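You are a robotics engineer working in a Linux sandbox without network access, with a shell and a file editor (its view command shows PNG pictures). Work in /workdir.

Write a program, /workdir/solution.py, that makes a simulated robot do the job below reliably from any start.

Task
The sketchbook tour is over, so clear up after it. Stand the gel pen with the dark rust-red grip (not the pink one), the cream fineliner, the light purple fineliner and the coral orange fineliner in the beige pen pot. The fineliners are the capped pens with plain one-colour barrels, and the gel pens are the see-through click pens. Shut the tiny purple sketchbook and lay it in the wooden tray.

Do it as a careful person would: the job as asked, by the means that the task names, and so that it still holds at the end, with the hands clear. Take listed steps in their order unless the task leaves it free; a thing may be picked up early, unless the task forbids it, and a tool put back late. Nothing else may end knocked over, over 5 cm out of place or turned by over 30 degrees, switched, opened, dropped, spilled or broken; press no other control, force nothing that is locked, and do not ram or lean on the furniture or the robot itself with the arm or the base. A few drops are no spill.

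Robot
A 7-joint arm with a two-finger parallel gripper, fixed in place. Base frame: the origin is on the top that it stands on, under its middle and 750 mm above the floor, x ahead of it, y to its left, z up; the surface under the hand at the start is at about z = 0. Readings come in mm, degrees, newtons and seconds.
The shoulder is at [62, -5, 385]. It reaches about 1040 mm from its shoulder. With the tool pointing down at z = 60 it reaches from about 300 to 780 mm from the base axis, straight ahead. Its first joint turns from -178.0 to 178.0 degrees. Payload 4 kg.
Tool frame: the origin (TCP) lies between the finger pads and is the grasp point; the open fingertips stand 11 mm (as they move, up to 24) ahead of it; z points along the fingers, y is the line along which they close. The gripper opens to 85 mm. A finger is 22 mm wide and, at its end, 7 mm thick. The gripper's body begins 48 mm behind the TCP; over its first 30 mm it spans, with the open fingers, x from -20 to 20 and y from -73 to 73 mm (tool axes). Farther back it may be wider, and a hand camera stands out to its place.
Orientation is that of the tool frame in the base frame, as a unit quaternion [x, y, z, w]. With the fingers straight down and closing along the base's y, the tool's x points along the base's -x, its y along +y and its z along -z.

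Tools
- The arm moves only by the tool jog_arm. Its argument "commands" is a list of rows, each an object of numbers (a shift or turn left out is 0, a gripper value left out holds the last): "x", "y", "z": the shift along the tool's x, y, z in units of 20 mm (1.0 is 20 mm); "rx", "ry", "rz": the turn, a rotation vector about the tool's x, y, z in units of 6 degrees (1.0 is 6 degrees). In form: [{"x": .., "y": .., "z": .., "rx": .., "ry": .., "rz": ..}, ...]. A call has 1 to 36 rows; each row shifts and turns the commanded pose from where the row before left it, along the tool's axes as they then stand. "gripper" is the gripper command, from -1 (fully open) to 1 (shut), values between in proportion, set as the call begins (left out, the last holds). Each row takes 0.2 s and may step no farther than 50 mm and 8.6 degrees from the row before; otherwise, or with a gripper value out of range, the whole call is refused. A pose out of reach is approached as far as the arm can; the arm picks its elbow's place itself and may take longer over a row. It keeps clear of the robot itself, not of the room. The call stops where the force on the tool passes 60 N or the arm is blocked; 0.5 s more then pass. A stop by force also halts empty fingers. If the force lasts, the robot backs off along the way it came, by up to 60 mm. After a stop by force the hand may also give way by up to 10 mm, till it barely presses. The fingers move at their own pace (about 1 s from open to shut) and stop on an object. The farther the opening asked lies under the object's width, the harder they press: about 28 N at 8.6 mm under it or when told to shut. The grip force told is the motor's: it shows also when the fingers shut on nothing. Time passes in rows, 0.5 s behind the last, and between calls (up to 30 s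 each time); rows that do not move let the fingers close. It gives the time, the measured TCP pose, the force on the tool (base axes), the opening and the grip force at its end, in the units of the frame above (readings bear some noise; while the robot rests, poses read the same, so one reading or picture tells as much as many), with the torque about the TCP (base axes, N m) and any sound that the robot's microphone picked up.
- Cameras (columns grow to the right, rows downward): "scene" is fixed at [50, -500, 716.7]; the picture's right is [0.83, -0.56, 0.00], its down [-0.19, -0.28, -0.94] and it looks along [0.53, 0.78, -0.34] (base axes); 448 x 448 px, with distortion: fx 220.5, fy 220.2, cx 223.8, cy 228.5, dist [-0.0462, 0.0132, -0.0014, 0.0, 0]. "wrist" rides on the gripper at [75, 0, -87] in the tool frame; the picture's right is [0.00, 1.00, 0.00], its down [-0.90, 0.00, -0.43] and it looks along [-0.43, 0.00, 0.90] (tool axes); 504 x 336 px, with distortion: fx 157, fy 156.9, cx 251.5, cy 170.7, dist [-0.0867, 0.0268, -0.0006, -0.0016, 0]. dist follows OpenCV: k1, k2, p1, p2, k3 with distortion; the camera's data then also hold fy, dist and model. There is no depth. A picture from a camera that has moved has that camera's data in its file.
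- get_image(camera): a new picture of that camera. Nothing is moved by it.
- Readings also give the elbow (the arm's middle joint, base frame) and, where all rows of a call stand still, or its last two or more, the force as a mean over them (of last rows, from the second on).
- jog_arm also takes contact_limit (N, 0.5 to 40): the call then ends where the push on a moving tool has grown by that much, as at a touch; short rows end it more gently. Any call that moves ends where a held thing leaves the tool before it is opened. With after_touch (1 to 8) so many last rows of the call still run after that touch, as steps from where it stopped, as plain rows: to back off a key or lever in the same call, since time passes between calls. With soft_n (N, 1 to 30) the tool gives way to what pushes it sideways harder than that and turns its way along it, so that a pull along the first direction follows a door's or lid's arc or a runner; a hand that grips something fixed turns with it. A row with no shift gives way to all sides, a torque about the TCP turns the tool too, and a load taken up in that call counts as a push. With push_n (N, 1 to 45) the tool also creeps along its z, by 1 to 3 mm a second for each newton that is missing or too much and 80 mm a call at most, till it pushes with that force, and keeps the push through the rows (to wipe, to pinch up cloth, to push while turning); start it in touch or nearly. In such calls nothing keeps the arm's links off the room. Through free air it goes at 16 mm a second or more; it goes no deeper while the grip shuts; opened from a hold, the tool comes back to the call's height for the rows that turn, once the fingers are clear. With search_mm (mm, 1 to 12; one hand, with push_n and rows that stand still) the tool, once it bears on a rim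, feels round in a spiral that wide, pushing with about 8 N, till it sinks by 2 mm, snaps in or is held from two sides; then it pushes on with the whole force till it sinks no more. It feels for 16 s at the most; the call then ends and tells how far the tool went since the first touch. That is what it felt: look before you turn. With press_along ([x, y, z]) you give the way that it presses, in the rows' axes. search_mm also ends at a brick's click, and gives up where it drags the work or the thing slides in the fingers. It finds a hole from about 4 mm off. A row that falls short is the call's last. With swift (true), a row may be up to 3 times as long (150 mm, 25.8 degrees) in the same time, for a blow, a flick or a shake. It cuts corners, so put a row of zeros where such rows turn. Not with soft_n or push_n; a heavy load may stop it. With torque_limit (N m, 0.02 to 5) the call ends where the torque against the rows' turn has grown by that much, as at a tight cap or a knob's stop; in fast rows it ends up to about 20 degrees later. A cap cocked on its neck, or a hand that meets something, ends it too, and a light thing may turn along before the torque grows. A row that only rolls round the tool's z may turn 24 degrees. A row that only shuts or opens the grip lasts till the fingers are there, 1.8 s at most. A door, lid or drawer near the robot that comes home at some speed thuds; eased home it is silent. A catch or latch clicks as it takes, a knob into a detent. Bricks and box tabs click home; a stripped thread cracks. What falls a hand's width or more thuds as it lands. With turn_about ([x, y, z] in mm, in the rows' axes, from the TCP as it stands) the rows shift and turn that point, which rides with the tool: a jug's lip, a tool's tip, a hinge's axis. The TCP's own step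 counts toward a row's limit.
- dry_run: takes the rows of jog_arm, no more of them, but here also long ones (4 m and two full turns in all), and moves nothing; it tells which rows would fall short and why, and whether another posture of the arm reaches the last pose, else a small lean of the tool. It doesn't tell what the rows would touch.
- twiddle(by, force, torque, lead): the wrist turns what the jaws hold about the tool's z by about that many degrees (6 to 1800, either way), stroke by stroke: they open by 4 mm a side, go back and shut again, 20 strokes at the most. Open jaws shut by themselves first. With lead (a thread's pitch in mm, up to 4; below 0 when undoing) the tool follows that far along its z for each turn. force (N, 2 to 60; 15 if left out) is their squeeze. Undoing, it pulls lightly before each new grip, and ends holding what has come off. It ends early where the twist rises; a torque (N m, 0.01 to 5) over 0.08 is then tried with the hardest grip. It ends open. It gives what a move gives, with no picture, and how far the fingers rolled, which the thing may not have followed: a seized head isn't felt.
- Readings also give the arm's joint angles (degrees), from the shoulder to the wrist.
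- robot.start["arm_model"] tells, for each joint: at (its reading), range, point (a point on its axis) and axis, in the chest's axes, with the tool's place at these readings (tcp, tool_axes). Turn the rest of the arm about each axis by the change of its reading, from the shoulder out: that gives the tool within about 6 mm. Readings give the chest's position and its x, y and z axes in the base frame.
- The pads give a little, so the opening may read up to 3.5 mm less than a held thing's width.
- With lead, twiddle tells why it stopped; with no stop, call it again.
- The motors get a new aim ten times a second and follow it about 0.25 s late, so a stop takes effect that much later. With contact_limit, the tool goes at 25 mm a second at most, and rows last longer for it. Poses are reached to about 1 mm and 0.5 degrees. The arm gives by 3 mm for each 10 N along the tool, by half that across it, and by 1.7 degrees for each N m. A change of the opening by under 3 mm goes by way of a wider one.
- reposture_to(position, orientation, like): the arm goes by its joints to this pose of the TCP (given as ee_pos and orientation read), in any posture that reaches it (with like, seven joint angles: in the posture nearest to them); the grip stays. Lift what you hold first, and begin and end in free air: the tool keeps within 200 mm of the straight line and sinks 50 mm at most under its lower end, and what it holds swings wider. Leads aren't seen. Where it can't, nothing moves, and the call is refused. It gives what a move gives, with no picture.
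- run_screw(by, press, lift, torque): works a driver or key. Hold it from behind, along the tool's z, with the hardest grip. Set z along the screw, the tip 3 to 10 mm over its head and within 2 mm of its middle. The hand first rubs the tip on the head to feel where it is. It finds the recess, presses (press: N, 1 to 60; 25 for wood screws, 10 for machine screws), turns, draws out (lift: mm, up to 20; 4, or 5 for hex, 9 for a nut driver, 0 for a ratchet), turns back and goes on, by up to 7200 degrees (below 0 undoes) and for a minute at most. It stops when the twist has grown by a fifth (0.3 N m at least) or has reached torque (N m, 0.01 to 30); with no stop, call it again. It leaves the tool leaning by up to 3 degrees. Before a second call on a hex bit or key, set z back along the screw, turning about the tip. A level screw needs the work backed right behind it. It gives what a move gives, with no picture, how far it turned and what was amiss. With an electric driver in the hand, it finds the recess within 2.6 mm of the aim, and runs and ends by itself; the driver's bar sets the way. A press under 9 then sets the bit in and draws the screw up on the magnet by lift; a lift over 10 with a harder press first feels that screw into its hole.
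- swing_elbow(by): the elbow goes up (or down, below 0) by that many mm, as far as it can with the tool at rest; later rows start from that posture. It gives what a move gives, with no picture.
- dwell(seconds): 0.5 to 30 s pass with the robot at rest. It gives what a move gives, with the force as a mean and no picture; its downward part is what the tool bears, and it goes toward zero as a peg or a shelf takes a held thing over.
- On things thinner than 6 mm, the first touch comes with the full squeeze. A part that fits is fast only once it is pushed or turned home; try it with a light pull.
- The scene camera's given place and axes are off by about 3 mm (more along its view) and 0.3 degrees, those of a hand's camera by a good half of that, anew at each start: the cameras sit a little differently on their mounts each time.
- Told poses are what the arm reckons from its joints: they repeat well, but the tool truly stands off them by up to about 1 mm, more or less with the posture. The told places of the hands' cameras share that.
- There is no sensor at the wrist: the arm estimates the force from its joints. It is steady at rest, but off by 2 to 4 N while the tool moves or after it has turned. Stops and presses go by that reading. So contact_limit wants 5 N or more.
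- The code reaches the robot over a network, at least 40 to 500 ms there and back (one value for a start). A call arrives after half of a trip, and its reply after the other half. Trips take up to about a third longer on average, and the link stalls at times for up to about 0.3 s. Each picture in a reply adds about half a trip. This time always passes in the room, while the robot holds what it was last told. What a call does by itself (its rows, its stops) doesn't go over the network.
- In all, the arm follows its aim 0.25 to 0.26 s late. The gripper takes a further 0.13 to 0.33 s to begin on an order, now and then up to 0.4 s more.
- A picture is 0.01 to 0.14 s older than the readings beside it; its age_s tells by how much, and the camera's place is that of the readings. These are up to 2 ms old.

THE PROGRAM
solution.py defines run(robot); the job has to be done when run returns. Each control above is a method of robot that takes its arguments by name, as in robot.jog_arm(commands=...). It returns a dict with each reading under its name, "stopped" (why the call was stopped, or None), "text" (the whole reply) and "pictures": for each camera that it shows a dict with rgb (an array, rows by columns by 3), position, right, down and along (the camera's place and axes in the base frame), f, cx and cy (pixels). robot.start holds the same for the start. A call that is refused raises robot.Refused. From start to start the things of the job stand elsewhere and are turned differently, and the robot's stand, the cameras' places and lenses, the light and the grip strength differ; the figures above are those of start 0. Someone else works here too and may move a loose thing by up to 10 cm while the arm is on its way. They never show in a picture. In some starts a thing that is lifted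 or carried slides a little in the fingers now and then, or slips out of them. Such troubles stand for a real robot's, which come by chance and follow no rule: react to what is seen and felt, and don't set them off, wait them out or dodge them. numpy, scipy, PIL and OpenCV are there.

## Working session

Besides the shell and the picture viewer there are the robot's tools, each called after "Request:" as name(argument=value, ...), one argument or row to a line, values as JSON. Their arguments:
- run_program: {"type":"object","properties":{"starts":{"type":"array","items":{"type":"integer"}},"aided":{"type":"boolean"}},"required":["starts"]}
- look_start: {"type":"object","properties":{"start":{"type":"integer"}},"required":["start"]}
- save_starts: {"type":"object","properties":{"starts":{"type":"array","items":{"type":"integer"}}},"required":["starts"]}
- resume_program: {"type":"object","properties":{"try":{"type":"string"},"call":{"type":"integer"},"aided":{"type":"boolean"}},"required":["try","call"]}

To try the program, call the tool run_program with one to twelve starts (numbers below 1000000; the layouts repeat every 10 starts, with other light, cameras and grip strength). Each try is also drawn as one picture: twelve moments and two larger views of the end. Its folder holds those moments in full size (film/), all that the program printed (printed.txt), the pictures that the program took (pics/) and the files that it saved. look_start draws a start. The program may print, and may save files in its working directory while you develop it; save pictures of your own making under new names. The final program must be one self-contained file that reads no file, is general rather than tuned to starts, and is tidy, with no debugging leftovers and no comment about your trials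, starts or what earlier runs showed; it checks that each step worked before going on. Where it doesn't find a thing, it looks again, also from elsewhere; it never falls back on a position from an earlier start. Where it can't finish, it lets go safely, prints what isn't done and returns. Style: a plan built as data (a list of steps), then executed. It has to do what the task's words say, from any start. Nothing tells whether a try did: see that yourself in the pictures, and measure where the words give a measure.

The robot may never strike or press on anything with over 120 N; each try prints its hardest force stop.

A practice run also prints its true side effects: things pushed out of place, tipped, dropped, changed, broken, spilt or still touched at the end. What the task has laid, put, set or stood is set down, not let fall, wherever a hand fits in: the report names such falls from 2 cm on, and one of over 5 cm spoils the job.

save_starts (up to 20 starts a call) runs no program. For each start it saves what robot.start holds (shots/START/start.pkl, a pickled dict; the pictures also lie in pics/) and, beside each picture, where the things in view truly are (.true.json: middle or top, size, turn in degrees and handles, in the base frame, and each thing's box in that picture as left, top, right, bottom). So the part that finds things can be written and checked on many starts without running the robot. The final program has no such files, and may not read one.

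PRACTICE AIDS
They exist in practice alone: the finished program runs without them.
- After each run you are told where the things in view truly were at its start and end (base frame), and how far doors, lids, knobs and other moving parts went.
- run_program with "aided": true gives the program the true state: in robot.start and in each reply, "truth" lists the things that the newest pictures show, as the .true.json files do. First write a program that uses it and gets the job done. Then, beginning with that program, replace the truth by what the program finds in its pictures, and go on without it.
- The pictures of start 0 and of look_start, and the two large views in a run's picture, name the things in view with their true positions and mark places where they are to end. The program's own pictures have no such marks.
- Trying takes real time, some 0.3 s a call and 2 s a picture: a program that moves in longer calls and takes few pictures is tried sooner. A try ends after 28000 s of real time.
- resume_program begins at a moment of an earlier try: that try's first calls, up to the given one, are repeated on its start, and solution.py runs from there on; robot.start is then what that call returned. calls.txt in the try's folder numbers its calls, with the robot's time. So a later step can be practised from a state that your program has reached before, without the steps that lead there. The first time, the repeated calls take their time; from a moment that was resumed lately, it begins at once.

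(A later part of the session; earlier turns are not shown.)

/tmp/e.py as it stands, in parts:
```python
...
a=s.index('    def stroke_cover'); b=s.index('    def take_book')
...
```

View /workdir/runs/027_start126/film.png

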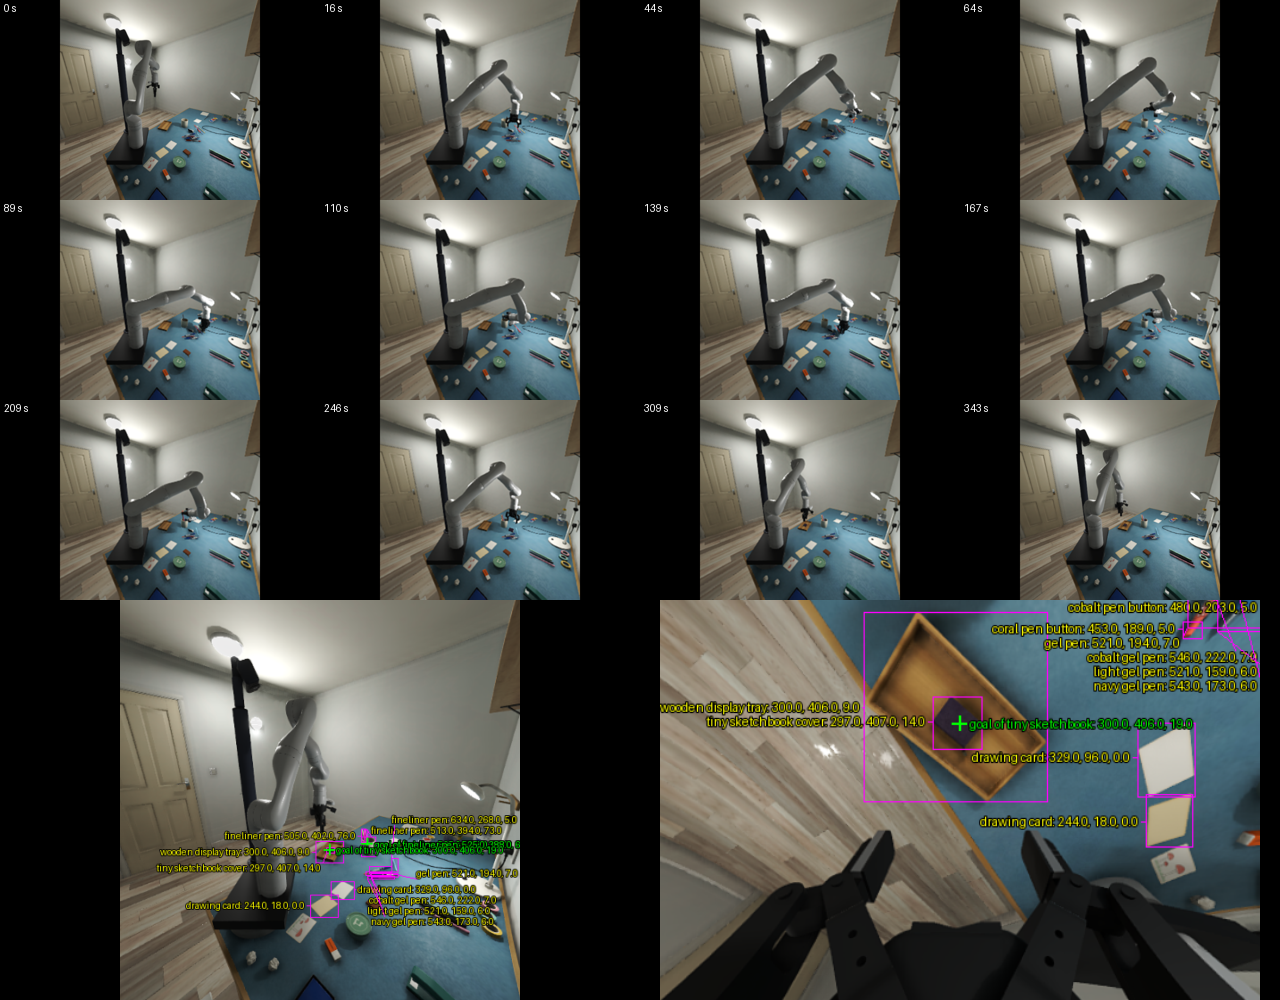

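```bash
cd /workdir && cat dev/mont.py; ls runs/027_start126 runs/027_start126/pics | head -120; ls runs/027_start126/film
```

```text
import pickle,cv2,numpy as np,sys
S=pickle.load(open(sys.argv[1]+'/shots.pkl','rb'))
idx=eval(sys.argv[2]); cols=int(sys.argv[3]) if len(sys.argv)>3 else 3; sc=float(sys.argv[4]) if len(sys.argv)>4 else 1
ims=[]
for i in idx:
    if i>=len(S): break
    im=S[i]['pic']['rgb']
    if im.shape[0]!=336: im=np.pad(cv2.resize(im,(336,336)),((0,0),(0,168),(0,0)))
    im=cv2.resize(im,None,fx=sc,fy=sc,interpolation=cv2.INTER_CUBIC); cv2.putText(im,str(i),(5,20),0,.7,(255,255,0),2); ims.append(im)
while len(ims)%cols: ims.append(ims[0]*0)
cv2.imwrite(sys.argv[5] if len(sys.argv)>5 else 'v/a.png',np.vstack([np.hstack(ims[i:i+cols]) for i in range(0,len(ims),cols)])[...,::-1]); print(len(S))
runs/027_start126:
calls.txt
film
film.png
pics
printed.txt
solution.py

runs/027_start126/pics:
000_scene.json
000_scene.png
000_wrist.json
000_wrist.png
001_scene.json
001_scene.png
003_wrist.json
003_wrist.png
006_wrist.json
006_wrist.png
008_wrist.json
008_wrist.png
011_wrist.json
011_wrist.png
013_wrist.json
013_wrist.png
016_wrist.json
016_wrist.png
019_wrist.json
019_wrist.png
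032_wrist.json
032_wrist.png
038_wrist.json
038_wrist.png
044_wrist.json
044_wrist.png
048_wrist.json
048_wrist.png
051_wrist.json
051_wrist.png
054_wrist.json
054_wrist.png
067_wrist.json
067_wrist.png
073_wrist.json
073_wrist.png
079_wrist.json
079_wrist.png
083_wrist.json
083_wrist.png
086_wrist.json
086_wrist.png
089_wrist.json
089_wrist.png
101_wrist.json
101_wrist.png
106_wrist.json
106_wrist.png
112_wrist.json
112_wrist.png
117_wrist.json
117_wrist.png
119_wrist.json
119_wrist.png
123_wrist.json
123_wrist.png
134_wrist.json
134_wrist.png
139_wrist.json
139_wrist.png
145_wrist.json
145_wrist.png
148_wrist.json
148_wrist.png
150_wrist.json
150_wrist.png
154_wrist.json
154_wrist.png
161_wrist.json
161_wrist.png
163_wrist.json
163_wrist.png
166_wrist.json
166_wrist.png
173_wrist.json
173_wrist.png
175_wrist.json
175_wrist.png
178_wrist.json
178_wrist.png
181_wrist.json
181_wrist.png
191_wrist.json
191_wrist.png
193_wrist.json
193_wrist.png
203_wrist.json
203_wrist.png
205_wrist.json
205_wrist.png
207_wrist.json
207_wrist.png
209_wrist.json
209_wrist.png
213_wrist.json
213_wrist.png
219_wrist.json
219_wrist.png
00_0s.png
01_16s.png
02_44s.png
03_64s.png
04_89s.png
05_110s.png
06_139s.png
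07_167s.png
08_209s.png
09_246s.png
10_309s.png
11_343s.png
```

```bash
cd /workdir && cat runs/027_start126/pics/145_wrist.json; echo; cat > dev/pots.py <<'EOF'
import sys, json, glob, cv2, numpy as np
run=sys.argv[1]; pots=eval(sys.argv[2])
POT={0:(409,75),1:(584,598),2:(520,629),3:(507,578),4:(475,511),5:(402,5),6:(527,388),7:(563,550),8:(679,716),9:(330,414)}
ims=[]
for s in pots:
    p=np.array([*POT[s%10],90.])
    best=None
    for f in sorted(glob.glob(f'runs/{run}_start{s}/pics/*_wrist.json')):
        j=json.load(open(f)); j=j.get('camera',j) if isinstance(j.get('camera'),dict) else j
        d=p-np.array(j['position']); z=d@j['along']
        if z<=0: continue
        fx=j.get('f',j.get('fx'))
        u,v=j['cx']+fx*(d@j['right'])/z, j['cy']+fx*(d@j['down'])/z
        if np.linalg.norm(d)<230 and 180<u<320 and 0<v<250 and abs(j['along'][2])<0.995: best=(f,u,v)
    f,u,v=best
    im=cv2.imread(f[:-5]+'.png'); im=np.pad(im,((80,80),(80,80),(0,0)))
    u,v=int(u)+80,int(v)+80
    c=cv2.resize(im[v-55:v+55,u-55:u+55],None,fx=3,fy=3,interpolation=cv2.INTER_CUBIC)
    cv2.putText(c,f'{s} {f[-14:-11]}',(5,320),0,.7,(0,255,255),2); ims.append(c)
while len(ims)%5: ims.append(ims[0]*0)
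cv2.imwrite('v/a.png',np.vstack([np.hstack(ims[i:i+5]) for i in range(0,len(ims),5)]))
EOF
python dev/pots.py 027 "range(120,130)"
```

```text
{"position": [569.2, 237.6, 221.3], "right": [-0.966, -0.2586, 0.0003], "down": [-0.0423, 0.1589, 0.9864], "along": [-0.2551, 0.9529, -0.1644], "f": 157.0, "cx": 251.5, "cy": 170.7, "fy": 156.9, "dist": [-0.0867, 0.0268, -0.0006, -0.0016, 0], "model": "radial", "age_s": 0.039}
```

View /workdir/v/a.png

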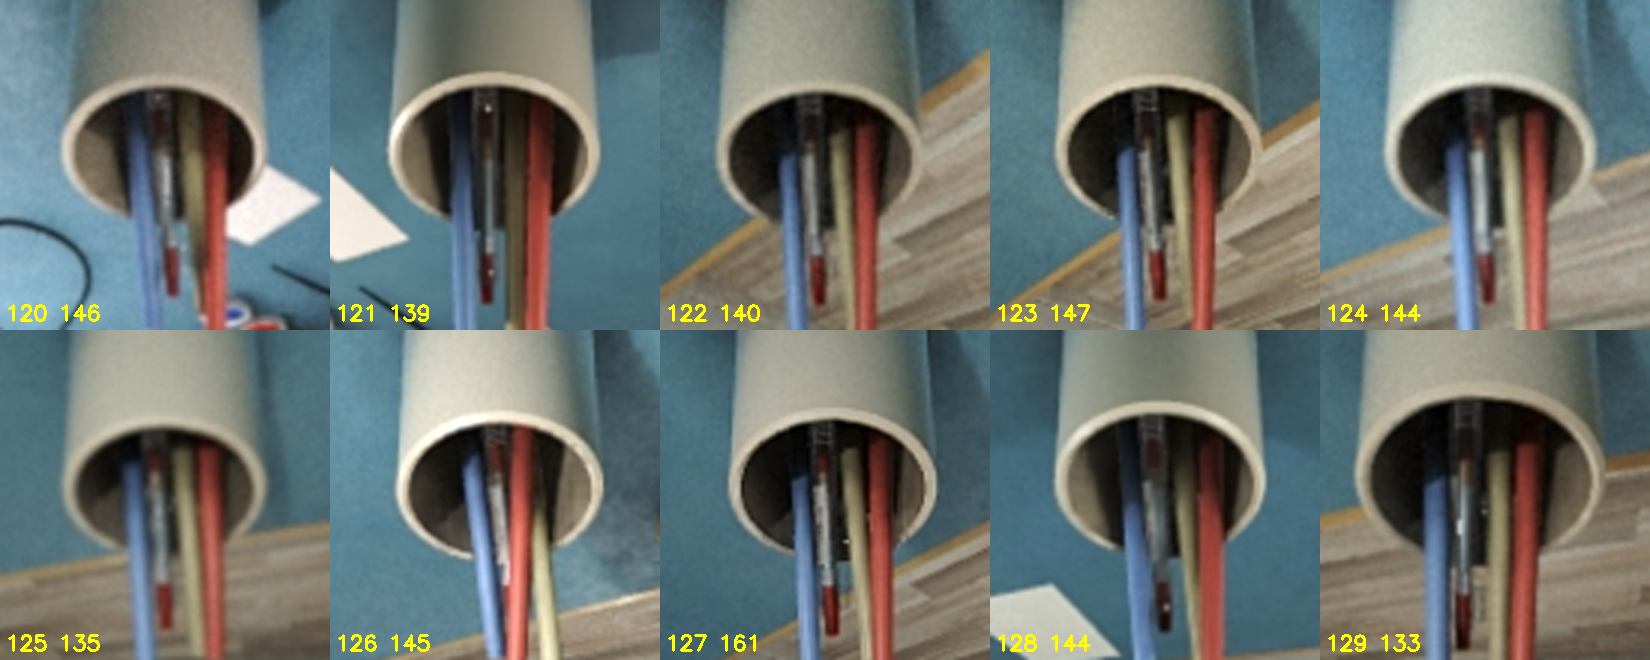

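Request:
run_program(
  starts=[130,131,132,133,134,135,136,137,138,139],
)

```text
start 130: the program ran to its end; ended at 311 s after 182 calls; force stops 0; side effects: none; picture: runs/028_start130/film.png
truly, at the start (base frame, mm): gel pen middle [730.0, 280.0, 6.0], turned 38.0 degrees; pen pot middle [409.0, 75.0, 44.0], turned 96.0 degrees; fineliner pen middle [487.0, 272.0, 5.0], turned -33.0 degrees; fineliner pen middle [515.0, 268.0, 5.0], turned -44.0 degrees; fineliner pen middle [497.0, 234.0, 5.0], turned 135.0 degrees; tiny sketchbook cover middle [613.0, 205.0, 18.0], turned to 115.0 degrees (shut 0.0, open 180.0); tiny sketchbook middle [586.0, 205.0, 3.0], turned 1.0 degrees; wooden display tray middle [897.0, 31.0, 9.0], turned -15.0 degrees
truly, at the end (base frame, mm): gel pen middle [405.0, 81.0, 58.0], turned 5.0 degrees; pen pot middle [409.0, 75.0, 44.0], turned 96.0 degrees; fineliner pen middle [407.0, 97.0, 73.0], turned 23.0 degrees; fineliner pen middle [382.0, 74.0, 76.0], turned 30.0 degrees; tiny sketchbook cover middle [855.0, 42.0, 14.0], turned to -0.0 degrees (shut 0.0, open 180.0); wooden display tray middle [898.0, 31.0, 9.0], turned -15.0 degrees; tiny sketchbook charm middle [884.0, 66.0, 10.0], turned to -0.0 degrees (shut -70.0, open 70.0); gel pen middle [695.0, 232.0, 7.0], turned -132.0 degrees; drawing card middle [900.0, 165.0, 0.0], turned 4.0 degrees; cobalt gel pen middle [657.0, 229.0, 7.0], turned -119.0 degrees; light gel pen middle [719.0, 257.0, 6.0], turned 43.0 degrees; navy gel pen middle [694.0, 261.0, 6.0], turned 46.0 degrees; fineliner pen middle [562.0, 259.0, 5.0], turned -60.0 degrees; drawing card middle [1015.0, 160.0, 0.0], turned -7.0 degrees; tiny notebook cover middle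 [883.0, 302.0, 7.0], turned to -0.0 degrees (shut 0.0, open 180.0); tiny notebook middle [884.0, 303.0, 3.0], turned -8.0 degrees
truly, parts that move: tiny sketchbook cover turns from 0 (shut) to 180 (open) degrees: 115 at the start, -0 to 115 on the way, -0 at the end; fourteenth tiny sketchbook leaf turns from 0 (shut) to 180 (open) degrees: -0 at the start, -0 to -0 on the way, -0 at the end; tiny notebook cover turns from 0 (shut) to 180 (open) degrees: -0 at the start, -0 to -0 on the way, -0 at the end; tiny sketchbook charm turns from -70 (shut) to 70 (open) degrees: 0 at the start, -70 to 0.1 on the way, -0 at the end; navy pen button slides from 0 (shut) to 6 (open) mm: -0 at the start, -0 to -0 on the way, -0 at the end; sky pen button slides from 0 (shut) to 6 (open) mm: -0 at the start, -0 to -0 on the way, -0 at the end; rust pen button slides from 0 (shut) to 6 (open) mm: -0 at the start, -0 to -0 on the way, -0 at the end; cobalt pen button slides from 0 (shut) to 6 (open) mm: -0 at the start, -0 to -0 on the way, -0 at the end
All done.

start 131: the program ran to its end; ended at 394 s after 189 calls; force stops 0; side effects: none; picture: runs/028_start131/film.png
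truly, at the start (base frame, mm): gel pen middle [531.0, 134.0, 6.0], turned -97.0 degrees; pen pot middle [584.0, 598.0, 44.0], turned -86.0 degrees; fineliner pen middle [696.0, 312.0, 5.0], turned -168.0 degrees; fineliner pen middle [674.0, 295.0, 5.0], turned -179.0 degrees; fineliner pen middle [663.0, 332.0, 5.0], turned 0.0 degrees; tiny sketchbook cover middle [560.0, 270.0, 18.0], turned to 115.0 degrees (shut 0.0, open 180.0); wooden display tray middle [295.0, 268.0, 9.0], turned -97.0 degrees; gel pen middle [521.0, 194.0, 7.0], turned 93.0 degrees; cobalt gel pen middle [546.0, 222.0, 7.0], turned 106.0 degrees; fourteenth tiny sketchbook leaf middle [578.0, 289.0, 9.0], turned to -0.0 degrees (shut 0.0, open 180.0); light gel pen middle [521.0, 158.0, 6.0], turned -92.0 degrees; navy gel pen middle [543.0, 173.0, 6.0], turned -89.0 degrees; drawing card middle [329.0, 96.0, 0.0], turned -131.0 degrees; fineliner pen middle [635.0, 268.0, 5.0], turned 165.0 degrees
truly, at the end (base frame, mm): gel pen middle [592.0, 596.0, 58.0], turned -100.0 degrees; pen pot middle [584.0, 598.0, 44.0], turned -86.0 degrees; fineliner pen middle [594.0, 609.0, 68.0], turned -124.0 degrees; fineliner pen middle [608.0, 590.0, 76.0], turned -75.0 degrees; fineliner pen middle [598.0, 621.0, 78.0], turned -78.0 degrees; tiny sketchbook cover middle [293.0, 267.0, 14.0], turned to -0.0 degrees (shut 0.0, open 180.0); tiny sketchbook middle [293.0, 266.0, 8.0], turned 175.0 degrees; wooden display tray middle [295.0, 269.0, 9.0], turned -97.0 degrees; drawing card middle [329.0, 96.0, 0.0], turned -131.0 degrees; gel pen middle [521.0, 194.0, 7.0], turned 93.0 degrees; light gel pen middle [521.0, 158.0, 6.0], turned -92.0 degrees; cobalt gel pen middle [546.0, 222.0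, 7.0], turned 106.0 degrees; navy gel pen middle [543.0, 173.0, 6.0], turned -89.0 degrees; drawing card middle [244.0, 18.0, 0.0], turned -142.0 degrees; tiny notebook cover middle [438.0, 10.0, 7.0], turned to -0.0 degrees (shut 0.0, open 180.0); fineliner pen middle [634.0, 268.0, 5.0], turned 165.0 degrees
truly, parts that move: tiny sketchbook cover turns from 0 (shut) to 180 (open) degrees: 115 at the start, -0 to 115 on the way, -0 at the end; fourteenth tiny sketchbook leaf turns from 0 (shut) to 180 (open) degrees: -0 at the start, -0 to -0 on the way, -0 at the end; tiny notebook cover turns from 0 (shut) to 180 (open) degrees: -0 at the start, -0 to -0 on the way, -0 at the end; tiny sketchbook charm turns from -70 (shut) to 70 (open) degrees: 0 at the start, -70 to 0.5 on the way, -0 at the end; navy pen button slides from 0 (shut) to 6 (open) mm: -0 at the start, -0 to -0 on the way, -0 at the end; sky pen button slides from 0 (shut) to 6 (open) mm: -0 at the start, -0 to -0 on the way, -0 at the end; rust pen button slides from 0 (shut) to 6 (open) mm: -0 at the start, -0 to -0 on the way, -0 at the end; cobalt pen button slides from 0 (shut) to 6 (open) mm: -0 at the start, -0 to -0 on the way, -0 at the end
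All done.

start 132: the program ran to its end; ended at 343 s after 183 calls; force stops 0; side effects: none; picture: runs/028_start132/film.png
truly, at the start (base frame, mm): gel pen middle [531.0, 134.0, 6.0], turned -97.0 degrees; pen pot middle [520.0, 629.0, 44.0], turned 127.0 degrees; fineliner pen middle [696.0, 312.0, 5.0], turned -168.0 degrees; fineliner pen middle [674.0, 295.0, 5.0], turned -179.0 degrees; fineliner pen middle [663.0, 332.0, 5.0], turned 0.0 degrees; tiny sketchbook cover middle [560.0, 270.0, 18.0], turned to 115.0 degrees (shut 0.0, open 180.0); tiny sketchbook middle [579.0, 290.0, 3.0], turned -134.0 degrees; wooden display tray middle [373.0, 355.0, 9.0], turned 66.0 degrees; drawing card middle [329.0, 96.0, 0.0], turned -131.0 degrees; gel pen middle [521.0, 194.0, 7.0], turned 93.0 degrees; cobalt gel pen middle [546.0, 222.0, 7.0], turned 106.0 degrees; light gel pen middle [521.0, 158.0, 6.0], turned -92.0 degrees; navy gel pen middle [543.0, 173.0, 6.0], turned -89.0 degrees; fourteenth tiny sketchbook leaf middle [578.0, 289.0, 9.0], turned to -0.0 degrees (shut 0.0, open 180.0); drawing card middle [244.0, 18.0, 0.0], turned -142.0 degrees
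truly, at the end (base frame, mm): gel pen middle [522.0, 636.0, 58.0], turned -15.0 degrees; pen pot middle [520.0, 629.0, 44.0], turned 127.0 degrees; fineliner pen middle [510.0, 648.0, 73.0], turned 3.0 degrees; fineliner pen middle [533.0, 650.0, 74.0], turned -5.0 degrees; fineliner pen middle [500.0, 646.0, 77.0], turned -1.0 degrees; tiny sketchbook cover middle [373.0, 355.0, 14.0], turned to -0.0 degrees (shut 0.0, open 180.0); tiny sketchbook middle [373.0, 355.0, 8.0], turned -24.0 degrees; wooden display tray middle [373.0, 355.0, 9.0], turned 66.0 degrees; cobalt gel pen middle [546.0, 222.0, 7.0], turned 106.0 degrees; gel pen middle [521.0, 194.0, 7.0], turned 93.0 degrees; light gel pen middle [521.0, 159.0, 6.0], turned -91.0 degrees; navy gel pen middle [543.0, 173.0, 6.0], turned -89.0 degrees; fineliner pen middle [634.0, 268.0, 5.0], turned 165.0 degrees; pen cap middle [648.0, 320.0, 6.0], turned 165.0 degrees; drawing card middle [329.0, 96.0, 0.0], turned -131.0 degrees; tiny notebook cover middle [438.0, 10.0, 7.0], turned to -0.0 degrees (shut 0.0, open 180.0)
truly, parts that move: tiny sketchbook cover turns from 0 (shut) to 180 (open) degrees: 115 at the start, -0 to 115 on the way, -0 at the end; fourteenth tiny sketchbook leaf turns from 0 (shut) to 180 (open) degrees: -0 at the start, -0 to -0 on the way, -0 at the end; tiny sketchbook charm turns from -70 (shut) to 70 (open) degrees: 0 at the start, -70 to 0.3 on the way, -0 at the end; navy pen button slides from 0 (shut) to 6 (open) mm: -0 at the start, -0 to -0 on the way, -0 at the end; sky pen button slides from 0 (shut) to 6 (open) mm: -0 at the start, -0 to -0 on the way, -0 at the end; rust pen button slides from 0 (shut) to 6 (open) mm: -0 at the start, -0 to -0 on the way, -0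 at the end; tiny notebook cover turns from 0 (shut) to 180 (open) degrees: -0 at the start, -0 to -0 on the way, -0 at the end; cobalt pen button slides from 0 (shut) to 6 (open) mm: -0 at the start, -0 to -0 on the way, -0 at the end
All done.

start 133: the program ran to its end; ended at 335 s after 182 calls; force stops 0; side effects: none; picture: runs/028_start133/film.png
truly, at the start (base frame, mm): gel pen middle [531.0, 134.0, 6.0], turned -97.0 degrees; pen pot middle [507.0, 578.0, 44.0], turned -158.0 degrees; fineliner pen middle [696.0, 312.0, 5.0], turned -168.0 degrees; fineliner pen middle [674.0, 295.0, 5.0], turned -179.0 degrees; fineliner pen middle [663.0, 332.0, 5.0], turned 0.0 degrees; tiny sketchbook cover middle [560.0, 270.0, 18.0], turned to 115.0 degrees (shut 0.0, open 180.0); wooden display tray middle [318.0, 349.0, 9.0], turned -53.0 degrees; cobalt gel pen middle [546.0, 222.0, 7.0], turned 106.0 degrees; gel pen middle [521.0, 194.0, 7.0], turned 93.0 degrees; fourteenth tiny sketchbook leaf middle [578.0, 289.0, 9.0], turned to -0.0 degrees (shut 0.0, open 180.0); navy gel pen middle [543.0, 173.0, 6.0], turned -89.0 degrees; light gel pen middle [521.0, 158.0, 6.0], turned -92.0 degrees; fineliner pen middle [635.0, 268.0, 5.0], turned 165.0 degrees; pen cap middle [649.0, 319.0, 6.0], turned 165.0 degrees; pen cap middle [664.0, 274.0, 6.0], turned 0.0 degrees; drawing card middle [329.0, 96.0, 0.0], turned -131.0 degrees
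truly, at the end (base frame, mm): pen pot middle [507.0, 578.0, 44.0], turned -158.0 degrees; fineliner pen middle [500.0, 591.0, 69.0], turned -65.0 degrees; fineliner pen middle [522.0, 598.0, 75.0], turned -4.0 degrees; fineliner pen middle [488.0, 596.0, 77.0], turned 3.0 degrees; tiny sketchbook cover middle [317.0, 348.0, 14.0], turned to -0.0 degrees (shut 0.0, open 180.0); wooden display tray middle [318.0, 351.0, 9.0], turned -53.0 degrees; drawing card middle [329.0, 96.0, 0.0], turned -131.0 degrees; cobalt pen button middle [480.0, 203.0, 5.0], slid to -0.0 (shut 0.0, open 6.0); gel pen middle [521.0, 194.0, 7.0], turned 93.0 degrees; cobalt gel pen middle [546.0, 222.0, 7.0], turned 106.0 degrees; light gel pen middle [521.0, 158.0, 6.0], turned -92.0 degrees; drawing card middle [244.0, 18.0, 0.0], turned -142.0 degrees; navy gel pen middle [543.0, 173.0, 6.0], turned -89.0 degrees; tiny notebook cover middle [438.0, 10.0, 7.0], turned to -0.0 degrees (shut 0.0, open 180.0); tiny notebook middle [438.0, 10.0, 3.0], turned -143.0 degrees; navy pen button middle [611.0, 176.0, 5.0], slid to -0.0 (shut 0.0, open 6.0)
truly, parts that move: tiny sketchbook cover turns from 0 (shut) to 180 (open) degrees: 115 at the start, -0 to 115 on the way, -0 at the end; fourteenth tiny sketchbook leaf turns from 0 (shut) to 180 (open) degrees: -0 at the start, -0 to -0 on the way, -0 at the end; tiny notebook cover turns from 0 (shut) to 180 (open) degrees: -0 at the start, -0 to -0 on the way, -0 at the end; tiny sketchbook charm turns from -70 (shut) to 70 (open) degrees: 0 at the start, -70 to 0.4 on the way, -0 at the end; navy pen button slides from 0 (shut) to 6 (open) mm: -0 at the start, -0 to -0 on the way, -0 at the end; sky pen button slides from 0 (shut) to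 6 (open) mm: -0 at the start, -0 to -0 on the way, -0 at the end; rust pen button slides from 0 (shut) to 6 (open) mm: -0 at the start, -0 to -0 on the way, -0 at the end; cobalt pen button slides from 0 (shut) to 6 (open) mm: -0 at the start, -0 to -0 on the way, -0 at the end
All done.

start 134: the program ran to its end; ended at 409 s after 188 calls; force stops 0; side effects: none; picture: runs/028_start134/film.png
truly, at the start (base frame, mm): gel pen middle [531.0, 134.0, 6.0], turned -97.0 degrees; pen pot middle [475.0, 511.0, 44.0], turned 99.0 degrees; fineliner pen middle [696.0, 312.0, 5.0], turned -168.0 degrees; fineliner pen middle [674.0, 295.0, 5.0], turned -179.0 degrees; fineliner pen middle [663.0, 332.0, 5.0], turned 0.0 degrees; tiny sketchbook cover middle [560.0, 270.0, 18.0], turned to 115.0 degrees (shut 0.0, open 180.0); wooden display tray middle [251.0, 254.0, 9.0], turned 99.0 degrees; tiny notebook cover middle [438.0, 10.0, 7.0], turned to -0.0 degrees (shut 0.0, open 180.0); tin lid middle [354.0, -85.0, 26.0], turned -125.0 degrees; light gel pen middle [521.0, 158.0, 6.0], turned -92.0 degrees; drawing card middle [329.0, 95.0, 0.0], turned -131.0 degrees; navy gel pen middle [543.0, 173.0, 6.0], turned -89.0 degrees; gel pen middle [521.0, 193.0, 7.0], turned 93.0 degrees; round tin middle [354.0, -85.0, 14.0], turned -125.0 degrees; cobalt gel pen middle [546.0, 222.0, 7.0], turned 106.0 degrees; lamp arm middle [875.0, 142.0, 428.0], turned to -0.0 degrees (shut 0.0, open 50.0)
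truly, at the end (base frame, mm): gel pen middle [476.0, 518.0, 58.0], turned -16.0 degrees; pen pot middle [475.0, 511.0, 44.0], turned 99.0 degrees; fineliner pen middle [459.0, 527.0, 74.0], turned 18.0 degrees; fineliner pen middle [480.0, 536.0, 76.0], turned 15.0 degrees; fineliner pen middle [451.0, 520.0, 77.0], turned 13.0 degrees; tiny sketchbook cover middle [250.0, 255.0, 14.0], turned to -0.0 degrees (shut 0.0, open 180.0); wooden display tray middle [253.0, 256.0, 9.0], turned 100.0 degrees; drawing card middle [329.0, 95.0, 0.0], turned -131.0 degrees; gel pen middle [521.0, 193.0, 7.0], turned 93.0 degrees; drawing card middle [244.0, 18.0, 0.0], turned -142.0 degrees; light gel pen middle [522.0, 158.0, 6.0], turned -92.0 degrees; cobalt gel pen middle [546.0, 222.0, 7.0], turned 106.0 degrees; tiny notebook cover middle [438.0, 10.0, 7.0], turned to -0.0 degrees (shut 0.0, open 180.0); navy gel pen middle [543.0, 173.0, 6.0], turned -89.0 degrees; tiny notebook middle [438.0, 10.0, 3.0], turned -143.0 degrees; picture card middle [163.0, -71.0, 0.0], turned -126.0 degrees
truly, parts that move: tiny sketchbook cover turns from 0 (shut) to 180 (open) degrees: 115 at the start, -0 to 115 on the way, -0 at the end; tiny notebook cover turns from 0 (shut) to 180 (open) degrees: -0 at the start, -0 to -0 on the way, -0 at the end; lamp arm turns from 0 (shut) to 50 (open) degrees: -0 at the start, -0 to -0 on the way, -0 at the end; fourteenth tiny sketchbook leaf turns from 0 (shut) to 180 (open) degrees: -0 at the start, -0 to -0 on the way, -0 at the end; tiny sketchbook charm turns from -70 (shut) to 70 (open) degrees: 0 at the start, -70 to 2.3 on the way, -0 at the end; navy pen button slides from 0 (shut) to 6 (open) mm: -0 at the start, -0 to -0 on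 the way, -0 at the end; sky pen button slides from 0 (shut) to 6 (open) mm: -0 at the start, -0 to -0 on the way, -0 at the end; rust pen button slides from 0 (shut) to 6 (open) mm: -0 at the start, -0 to -0 on the way, -0 at the end
All done.

start 135: the program ran to its end; ended at 335 s after 185 calls; force stops 0; side effects: none; picture: runs/028_start135/film.png
truly, at the start (base frame, mm): gel pen middle [630.0, 280.0, 6.0], turned 38.0 degrees; pen pot middle [402.0, 5.0, 44.0], turned 176.0 degrees; fineliner pen middle [387.0, 272.0, 5.0], turned -33.0 degrees; fineliner pen middle [415.0, 268.0, 5.0], turned -44.0 degrees; fineliner pen middle [397.0, 234.0, 5.0], turned 135.0 degrees; tiny sketchbook cover middle [513.0, 205.0, 18.0], turned to 115.0 degrees (shut 0.0, open 180.0); tiny sketchbook middle [486.0, 205.0, 3.0], turned 1.0 degrees; wooden display tray middle [823.0, -76.0, 9.0], turned -29.0 degrees; lamp arm middle [381.0, 518.0, 428.0], turned to -0.0 degrees (shut 0.0, open 50.0); fineliner pen middle [462.0, 259.0, 5.0], turned -60.0 degrees; pen cap middle [437.0, 276.0, 6.0], turned 135.0 degrees; fourteenth tiny sketchbook leaf middle [486.0, 205.0, 9.0], turned to -0.0 degrees (shut 0.0, open 180.0); pen cap middle [416.0, 233.0, 6.0], turned -60.0 degrees; cobalt gel pen middle [557.0, 229.0, 7.0], turned -119.0 degrees; pen cap middle [375.0, 228.0, 6.0], turned -44.0 degrees; navy gel pen middle [594.0, 261.0, 6.0], turned 46.0 degrees
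truly, at the end (base frame, mm): pen pot middle [402.0, 5.0, 44.0], turned 176.0 degrees; fineliner pen middle [415.0, -13.0, 74.0], turned 142.0 degrees; tiny sketchbook cover middle [805.0, -66.0, 14.0], turned to -0.0 degrees (shut 0.0, open 180.0); wooden display tray middle [824.0, -77.0, 9.0], turned -29.0 degrees; drawing card middle [800.0, 165.0, 0.0], turned 4.0 degrees; drawing card middle [915.0, 160.0, 0.0], turned -7.0 degrees; gel pen middle [595.0, 232.0, 7.0], turned -132.0 degrees; cobalt gel pen middle [557.0, 229.0, 7.0], turned -119.0 degrees; light gel pen middle [619.0, 257.0, 6.0], turned 43.0 degrees; navy gel pen middle [594.0, 261.0, 6.0], turned 46.0 degrees; tiny notebook cover middle [783.0, 302.0, 7.0], turned to -0.0 degrees (shut 0.0, open 180.0); tiny notebook middle [784.0, 303.0, 3.0], turned -8.0 degrees; picture card middle [1035.0, 165.0, 0.0], turned 9.0 degrees; tiny notebook charm middle [810.0, 329.0, 5.0], turned to 0.0 degrees (shut -70.0, open 70.0); tin lid middle [910.0, 310.0, 26.0], turned 10.0 degrees; round tin middle [910.0, 310.0, 14.0], turned 10.0 degrees
truly, parts that move: tiny sketchbook cover turns from 0 (shut) to 180 (open) degrees: 115 at the start, -0 to 115 on the way, -0 at the end; lamp arm turns from 0 (shut) to 50 (open) degrees: -0 at the start, -0 to -0 on the way, -0 at the end; fourteenth tiny sketchbook leaf turns from 0 (shut) to 180 (open) degrees: -0 at the start, -0 to -0 on the way, -0 at the end; tiny notebook cover turns from 0 (shut) to 180 (open) degrees: -0 at the start, -0 to -0 on the way, -0 at the end; tiny sketchbook charm turns from -70 (shut) to 70 (open) degrees: 0 at the start, -70 to 1.4 on the way, -0 at the end; navy pen button slides from 0 (shut) to 6 (open) mm: -0 at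 the start, -0 to -0 on the way, -0 at the end; rust pen button slides from 0 (shut) to 6 (open) mm: -0 at the start, -0 to -0 on the way, -0 at the end; coral pen button slides from 0 (shut) to 6 (open) mm: -0 at the start, -0 to -0 on the way, -0 at the end
All done.

start 136: the program ran to its end; ended at 441 s after 214 calls; force stops 0; side effects: none; picture: runs/028_start136/film.png
truly, at the start (base frame, mm): gel pen middle [531.0, 134.0, 6.0], turned -97.0 degrees; pen pot middle [530.0, 387.0, 44.0], turned 51.0 degrees; fineliner pen middle [696.0, 312.0, 5.0], turned -168.0 degrees; fineliner pen middle [674.0, 295.0, 5.0], turned -179.0 degrees; fineliner pen middle [663.0, 332.0, 5.0], turned 0.0 degrees; tiny sketchbook cover middle [560.0, 270.0, 18.0], turned to 115.0 degrees (shut 0.0, open 180.0); wooden display tray middle [299.0, 405.0, 9.0], turned -115.0 degrees; stapler lever middle [492.0, -266.0, 35.0], turned to -9.0 degrees (shut -9.0, open 0.0); tin lid middle [354.0, -85.0, 26.0], turned -125.0 degrees; embosser lever middle [402.0, -360.0, 54.0], turned to -14.0 degrees (shut -14.0, open 0.0); stapler middle [495.0, -269.0, 17.0], turned -135.0 degrees; round tin middle [354.0, -85.0, 14.0], turned -125.0 degrees; tiny notebook cover middle [438.0, 10.0, 7.0], turned to -0.0 degrees (shut 0.0, open 180.0); fineliner pen middle [659.0, -65.0, 5.0], turned 47.0 degrees
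truly, at the end (base frame, mm): pen pot middle [530.0, 387.0, 44.0], turned 51.0 degrees; tiny sketchbook cover middle [298.0, 405.0, 14.0], turned to -0.0 degrees (shut 0.0, open 180.0); wooden display tray middle [302.0, 406.0, 9.0], turned -115.0 degrees; coral pen button middle [453.0, 189.0, 5.0], slid to -0.0 (shut 0.0, open 6.0); cobalt pen button middle [480.0, 203.0, 5.0], slid to -0.0 (shut 0.0, open 6.0); drawing card middle [329.0, 95.0, 0.0], turned -131.0 degrees; gel pen middle [521.0, 193.0, 7.0], turned 93.0 degrees; cobalt gel pen middle [546.0, 222.0, 7.0], turned 106.0 degrees; light gel pen middle [521.0, 158.0, 6.0], turned -92.0 degrees; drawing card middle [244.0, 18.0, 0.0], turned -142.0 degrees; navy gel pen middle [543.0, 173.0, 6.0], turned -89.0 degrees
truly, parts that move: tiny sketchbook cover turns from 0 (shut) to 180 (open) degrees: 115 at the start, -0 to 115 on the way, -0 at the end; stapler lever turns from -9 (shut) to 0 (open) degrees: -9 at the start, -9 to -9 on the way, -9 at the end; embosser lever turns from -14 (shut) to 0 (open) degrees: -14 at the start, -14 to -14 on the way, -14 at the end; tiny notebook cover turns from 0 (shut) to 180 (open) degrees: -0 at the start, -0 to -0 on the way, -0 at the end; fourteenth tiny sketchbook leaf turns from 0 (shut) to 180 (open) degrees: -0 at the start, -0 to -0 on the way, -0 at the end; coral pen button slides from 0 (shut) to 6 (open) mm: -0 at the start, -0 to -0 on the way, -0 at the end; cobalt pen button slides from 0 (shut) to 6 (open) mm: -0 at the start, -0 to -0 on the way, -0 at the end; tiny sketchbook charm turns from -70 (shut) to 70 (open) degrees: 0 at the start, -70 to 0.3 on the way, -0 at the end
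All done.

start 137: the program ran to its end; ended at 341 s after 187 calls; force stops 0; side effects: none; picture: runs/028_start137/film.png
truly, at the start (base frame, mm): gel pen middle [531.0, 134.0, 6.0], turned -97.0 degrees; pen pot middle [564.0, 549.0, 44.0], turned -150.0 degrees; fineliner pen middle [696.0, 312.0, 5.0], turned -168.0 degrees; fineliner pen middle [674.0, 295.0, 5.0], turned -179.0 degrees; fineliner pen middle [663.0, 332.0, 5.0], turned 0.0 degrees; tiny sketchbook cover middle [560.0, 270.0, 18.0], turned to 115.0 degrees (shut 0.0, open 180.0); wooden display tray middle [216.0, 287.0, 9.0], turned -73.0 degrees; gel pen middle [521.0, 193.0, 7.0], turned 93.0 degrees; light gel pen middle [521.0, 158.0, 6.0], turned -92.0 degrees; navy gel pen middle [543.0, 173.0, 6.0], turned -89.0 degrees; cobalt gel pen middle [546.0, 222.0, 7.0], turned 106.0 degrees; drawing card middle [329.0, 95.0, 0.0], turned -131.0 degrees; tiny notebook cover middle [438.0, 10.0, 7.0], turned to -0.0 degrees (shut 0.0, open 180.0); fourteenth tiny sketchbook leaf middle [578.0, 289.0, 9.0], turned to -0.0 degrees (shut 0.0, open 180.0); fineliner pen middle [635.0, 268.0, 5.0], turned 165.0 degrees; pen cap middle [664.0, 274.0, 6.0], turned 0.0 degrees
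truly, at the end (base frame, mm): gel pen middle [565.0, 557.0, 58.0], turned -16.0 degrees; pen pot middle [564.0, 549.0, 44.0], turned -151.0 degrees; fineliner pen middle [551.0, 568.0, 74.0], turned 4.0 degrees; fineliner pen middle [574.0, 573.0, 75.0], turned -1.0 degrees; fineliner pen middle [541.0, 561.0, 76.0], turned 3.0 degrees; tiny sketchbook cover middle [216.0, 287.0, 14.0], turned to -0.0 degrees (shut 0.0, open 180.0); wooden display tray middle [217.0, 288.0, 9.0], turned -73.0 degrees; drawing card middle [329.0, 95.0, 0.0], turned -131.0 degrees; gel pen middle [521.0, 193.0, 7.0], turned 93.0 degrees; drawing card middle [244.0, 18.0, 0.0], turned -142.0 degrees; light gel pen middle [521.0, 158.0, 6.0], turned -92.0 degrees; cobalt gel pen middle [546.0, 222.0, 7.0], turned 106.0 degrees; navy gel pen middle [543.0, 173.0, 6.0], turned -89.0 degrees; tiny notebook cover middle [438.0, 10.0, 7.0], turned to -0.0 degrees (shut 0.0, open 180.0); tiny notebook middle [438.0, 10.0, 3.0], turned -143.0 degrees; tin lid middle [354.0, -85.0, 26.0], turned -125.0 degrees
truly, parts that move: tiny sketchbook cover turns from 0 (shut) to 180 (open) degrees: 115 at the start, -0 to 115 on the way, -0 at the end; tiny notebook cover turns from 0 (shut) to 180 (open) degrees: -0 at the start, -0 to -0 on the way, -0 at the end; fourteenth tiny sketchbook leaf turns from 0 (shut) to 180 (open) degrees: -0 at the start, -0 to -0 on the way, -0 at the end; lamp arm turns from 0 (shut) to 50 (open) degrees: -0 at the start, -0 to -0 on the way, -0 at the end; tiny sketchbook charm turns from -70 (shut) to 70 (open) degrees: 0 at the start, -70 to 0.5 on the way, -0 at the end; navy pen button slides from 0 (shut) to 6 (open) mm: -0 at the start, -0 to -0 on the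 way, -0 at the end; sky pen button slides from 0 (shut) to 6 (open) mm: -0 at the start, -0 to -0 on the way, -0 at the end; rust pen button slides from 0 (shut) to 6 (open) mm: -0 at the start, -0 to -0 on the way, -0 at the end
All done.

start 138: the program ran to its end; ended at 375 s after 186 calls; force stops 0; side effects: none; picture: runs/028_start138/film.png
truly, at the start (base frame, mm): gel pen middle [531.0, 134.0, 6.0], turned -97.0 degrees; pen pot middle [679.0, 716.0, 44.0], turned -161.0 degrees; fineliner pen middle [696.0, 312.0, 5.0], turned -168.0 degrees; fineliner pen middle [674.0, 295.0, 5.0], turned -179.0 degrees; fineliner pen middle [663.0, 332.0, 5.0], turned 0.0 degrees; tiny sketchbook cover middle [560.0, 270.0, 18.0], turned to 115.0 degrees (shut 0.0, open 180.0); wooden display tray middle [357.0, 315.0, 9.0], turned -136.0 degrees; light gel pen middle [521.0, 158.0, 6.0], turned -92.0 degrees; tiny notebook cover middle [438.0, 10.0, 7.0], turned to -0.0 degrees (shut 0.0, open 180.0); gel pen middle [521.0, 194.0, 7.0], turned 93.0 degrees; navy gel pen middle [543.0, 173.0, 6.0], turned -89.0 degrees; cobalt gel pen middle [546.0, 222.0, 7.0], turned 106.0 degrees; drawing card middle [329.0, 96.0, 0.0], turned -131.0 degrees; tin lid middle [354.0, -85.0, 26.0], turned -125.0 degrees; lamp arm middle [875.0, 142.0, 428.0], turned to -0.0 degrees (shut 0.0, open 50.0); round tin middle [354.0, -85.0, 14.0], turned -125.0 degrees
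truly, at the end (base frame, mm): gel pen middle [685.0, 718.0, 58.0], turned -67.0 degrees; pen pot middle [679.0, 716.0, 44.0], turned -161.0 degrees; fineliner pen middle [690.0, 735.0, 73.0], turned -56.0 degrees; fineliner pen middle [702.0, 715.0, 74.0], turned -60.0 degrees; fineliner pen middle [682.0, 742.0, 76.0], turned -67.0 degrees; tiny sketchbook cover middle [360.0, 315.0, 14.0], turned to -0.0 degrees (shut 0.0, open 180.0); tiny sketchbook middle [360.0, 315.0, 8.0], turned -45.0 degrees; wooden display tray middle [357.0, 315.0, 9.0], turned -136.0 degrees; drawing card middle [329.0, 96.0, 0.0], turned -131.0 degrees; gel pen middle [521.0, 194.0, 7.0], turned 93.0 degrees; cobalt gel pen middle [546.0, 222.0, 7.0], turned 106.0 degrees; light gel pen middle [521.0, 159.0, 6.0], turned -91.0 degrees; navy gel pen middle [543.0, 173.0, 6.0], turned -89.0 degrees; tiny notebook cover middle [438.0, 10.0, 7.0], turned to -0.0 degrees (shut 0.0, open 180.0); tiny notebook middle [438.0, 10.0, 3.0], turned -143.0 degrees; drawing card middle [244.0, 18.0, 0.0], turned -142.0 degrees
truly, parts that move: tiny sketchbook cover turns from 0 (shut) to 180 (open) degrees: 115 at the start, -0 to 115 on the way, -0 at the end; tiny notebook cover turns from 0 (shut) to 180 (open) degrees: -0 at the start, -0 to -0 on the way, -0 at the end; lamp arm turns from 0 (shut) to 50 (open) degrees: -0 at the start, -0 to -0 on the way, -0 at the end; fourteenth tiny sketchbook leaf turns from 0 (shut) to 180 (open) degrees: -0 at the start, -0 to -0 on the way, -0 at the end; tiny sketchbook charm turns from -70 (shut) to 70 (open) degrees: 0 at the start, -70 to 0.4 on the way, -0 at the end; navy pen button slides from 0 (shut) to 6 (open) mm: -0 at the start, -0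 to -0 on the way, -0 at the end; sky pen button slides from 0 (shut) to 6 (open) mm: -0 at the start, -0 to -0 on the way, -0 at the end; rust pen button slides from 0 (shut) to 6 (open) mm: -0 at the start, -0 to -0 on the way, -0 at the end
All done.

start 139: the program ran to its end; ended at 327 s after 177 calls; force stops 0; side effects: none; picture: runs/028_start139/film.png
truly, at the start (base frame, mm): gel pen middle [531.0, 134.0, 6.0], turned -97.0 degrees; pen pot middle [330.0, 414.0, 44.0], turned -157.0 degrees; fineliner pen middle [696.0, 312.0, 5.0], turned -168.0 degrees; fineliner pen middle [674.0, 295.0, 5.0], turned -179.0 degrees; fineliner pen middle [663.0, 332.0, 5.0], turned 0.0 degrees; tiny sketchbook cover middle [560.0, 270.0, 18.0], turned to 115.0 degrees (shut 0.0, open 180.0); wooden display tray middle [160.0, 288.0, 9.0], turned -165.0 degrees; tiny notebook cover middle [438.0, 10.0, 7.0], turned to -0.0 degrees (shut 0.0, open 180.0); tin lid middle [354.0, -85.0, 26.0], turned -125.0 degrees; round tin middle [354.0, -85.0, 14.0], turned -125.0 degrees; light gel pen middle [521.0, 158.0, 6.0], turned -92.0 degrees; drawing card middle [329.0, 96.0, 0.0], turned -131.0 degrees; lamp arm middle [875.0, 142.0, 428.0], turned to -0.0 degrees (shut 0.0, open 50.0); navy gel pen middle [543.0, 173.0, 6.0], turned -89.0 degrees; gel pen middle [521.0, 194.0, 7.0], turned 93.0 degrees
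truly, at the end (base frame, mm): gel pen middle [329.0, 421.0, 58.0], turned -14.0 degrees; pen pot middle [330.0, 414.0, 44.0], turned -157.0 degrees; fineliner pen middle [311.0, 428.0, 75.0], turned 30.0 degrees; fineliner pen middle [332.0, 439.0, 76.0], turned 27.0 degrees; fineliner pen middle [305.0, 420.0, 77.0], turned 30.0 degrees; tiny sketchbook cover middle [159.0, 288.0, 14.0], turned to -0.0 degrees (shut 0.0, open 180.0); tiny sketchbook middle [159.0, 288.0, 8.0], turned -104.0 degrees; wooden display tray middle [160.0, 289.0, 9.0], turned -165.0 degrees; rust pen button middle [311.0, 456.0, 114.0], slid to -0.0 (shut 0.0, open 6.0); drawing card middle [329.0, 96.0, 0.0], turned -131.0 degrees; drawing card middle [244.0, 18.0, 0.0], turned -142.0 degrees; gel pen middle [521.0, 194.0, 7.0], turned 93.0 degrees; light gel pen middle [521.0, 159.0, 6.0], turned -91.0 degrees; cobalt gel pen middle [546.0, 222.0, 7.0], turned 106.0 degrees; navy gel pen middle [543.0, 173.0, 6.0], turned -89.0 degrees; tiny notebook cover middle [438.0, 10.0, 7.0], turned to -0.0 degrees (shut 0.0, open 180.0)
truly, parts that move: tiny sketchbook cover turns from 0 (shut) to 180 (open) degrees: 115 at the start, -0 to 115 on the way, -0 at the end; tiny notebook cover turns from 0 (shut) to 180 (open) degrees: -0 at the start, -0 to -0 on the way, -0 at the end; lamp arm turns from 0 (shut) to 50 (open) degrees: -0 at the start, -0 to -0 on the way, -0 at the end; fourteenth tiny sketchbook leaf turns from 0 (shut) to 180 (open) degrees: -0 at the start, -0 to -0 on the way, -0 at the end; tiny sketchbook charm turns from -70 (shut) to 70 (open) degrees: 0 at the start, -70 to 1.9 on the way, -0 at the end; navy pen button slides from 0 (shut) to 6 (open) mm: -0 at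 the start, -0 to -0 on the way, -0 at the end; sky pen button slides from 0 (shut) to 6 (open) mm: -0 at the start, -0 to -0 on the way, -0 at the end; rust pen button slides from 0 (shut) to 6 (open) mm: -0 at the start, -0 to -0 on the way, -0 at the end
All done.
```

```bash
cd /workdir && python dev/pots.py 028 "range(130,140)" && cat > dev/ends.py <<'EOF'
import sys, json, glob, cv2, numpy as np
run=sys.argv[1]; pots=eval(sys.argv[2])
POT={0:(409,75),1:(584,598),2:(520,629),3:(507,578),4:(475,511),5:(402,5),6:(527,388),7:(563,550),8:(679,716),9:(330,414)}
ims=[]
for s in pots:
    p=np.array([*POT[s%10],70.])
    j=json.load(open(f'runs/{run}_start{s}/pics/000_scene.json'))
    d=p-np.array(j['position']); z=d@j['along']
    im=cv2.imread(sorted(glob.glob(f'runs/{run}_start{s}/film/*.png'))[-1]); k=im.shape[0]/448
    u,v=int(k*(j['cx']+j['f']*(d@j['right'])/z)), int(k*(j['cy']+j['f']*(d@j['down'])/z)); r=int(25*k)
    c=cv2.resize(im[v-r:v+r,u-r:u+r],(280,280),interpolation=cv2.INTER_CUBIC)
    cv2.putText(c,f'{s}',(5,270),0,.7,(0,255,255),2); ims.append(c)
while len(ims)%5: ims.append(ims[0]*0)
cv2.imwrite('v/b.png',np.vstack([np.hstack(ims[i:i+5]) for i in range(0,len(ims),5)]))
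EOF
python dev/ends.py 028 "range(130,140)"; cut -c1-150 runs/028_start136/calls.txt | sed -n 1,12p
```

```text
1 6.3 s reposture_to
2 6.6 s get_image
3 9.9 s reposture_to
4 10.2 s get_image
5 18.1 s reposture_to
6 18.4 s get_image
7 22.0 s reposture_to
8 22.3 s get_image
9 31.0 s reposture_to
10 31.3 s get_image
11 33.7 s jog_arm
12 35.1 s jog_arm
```

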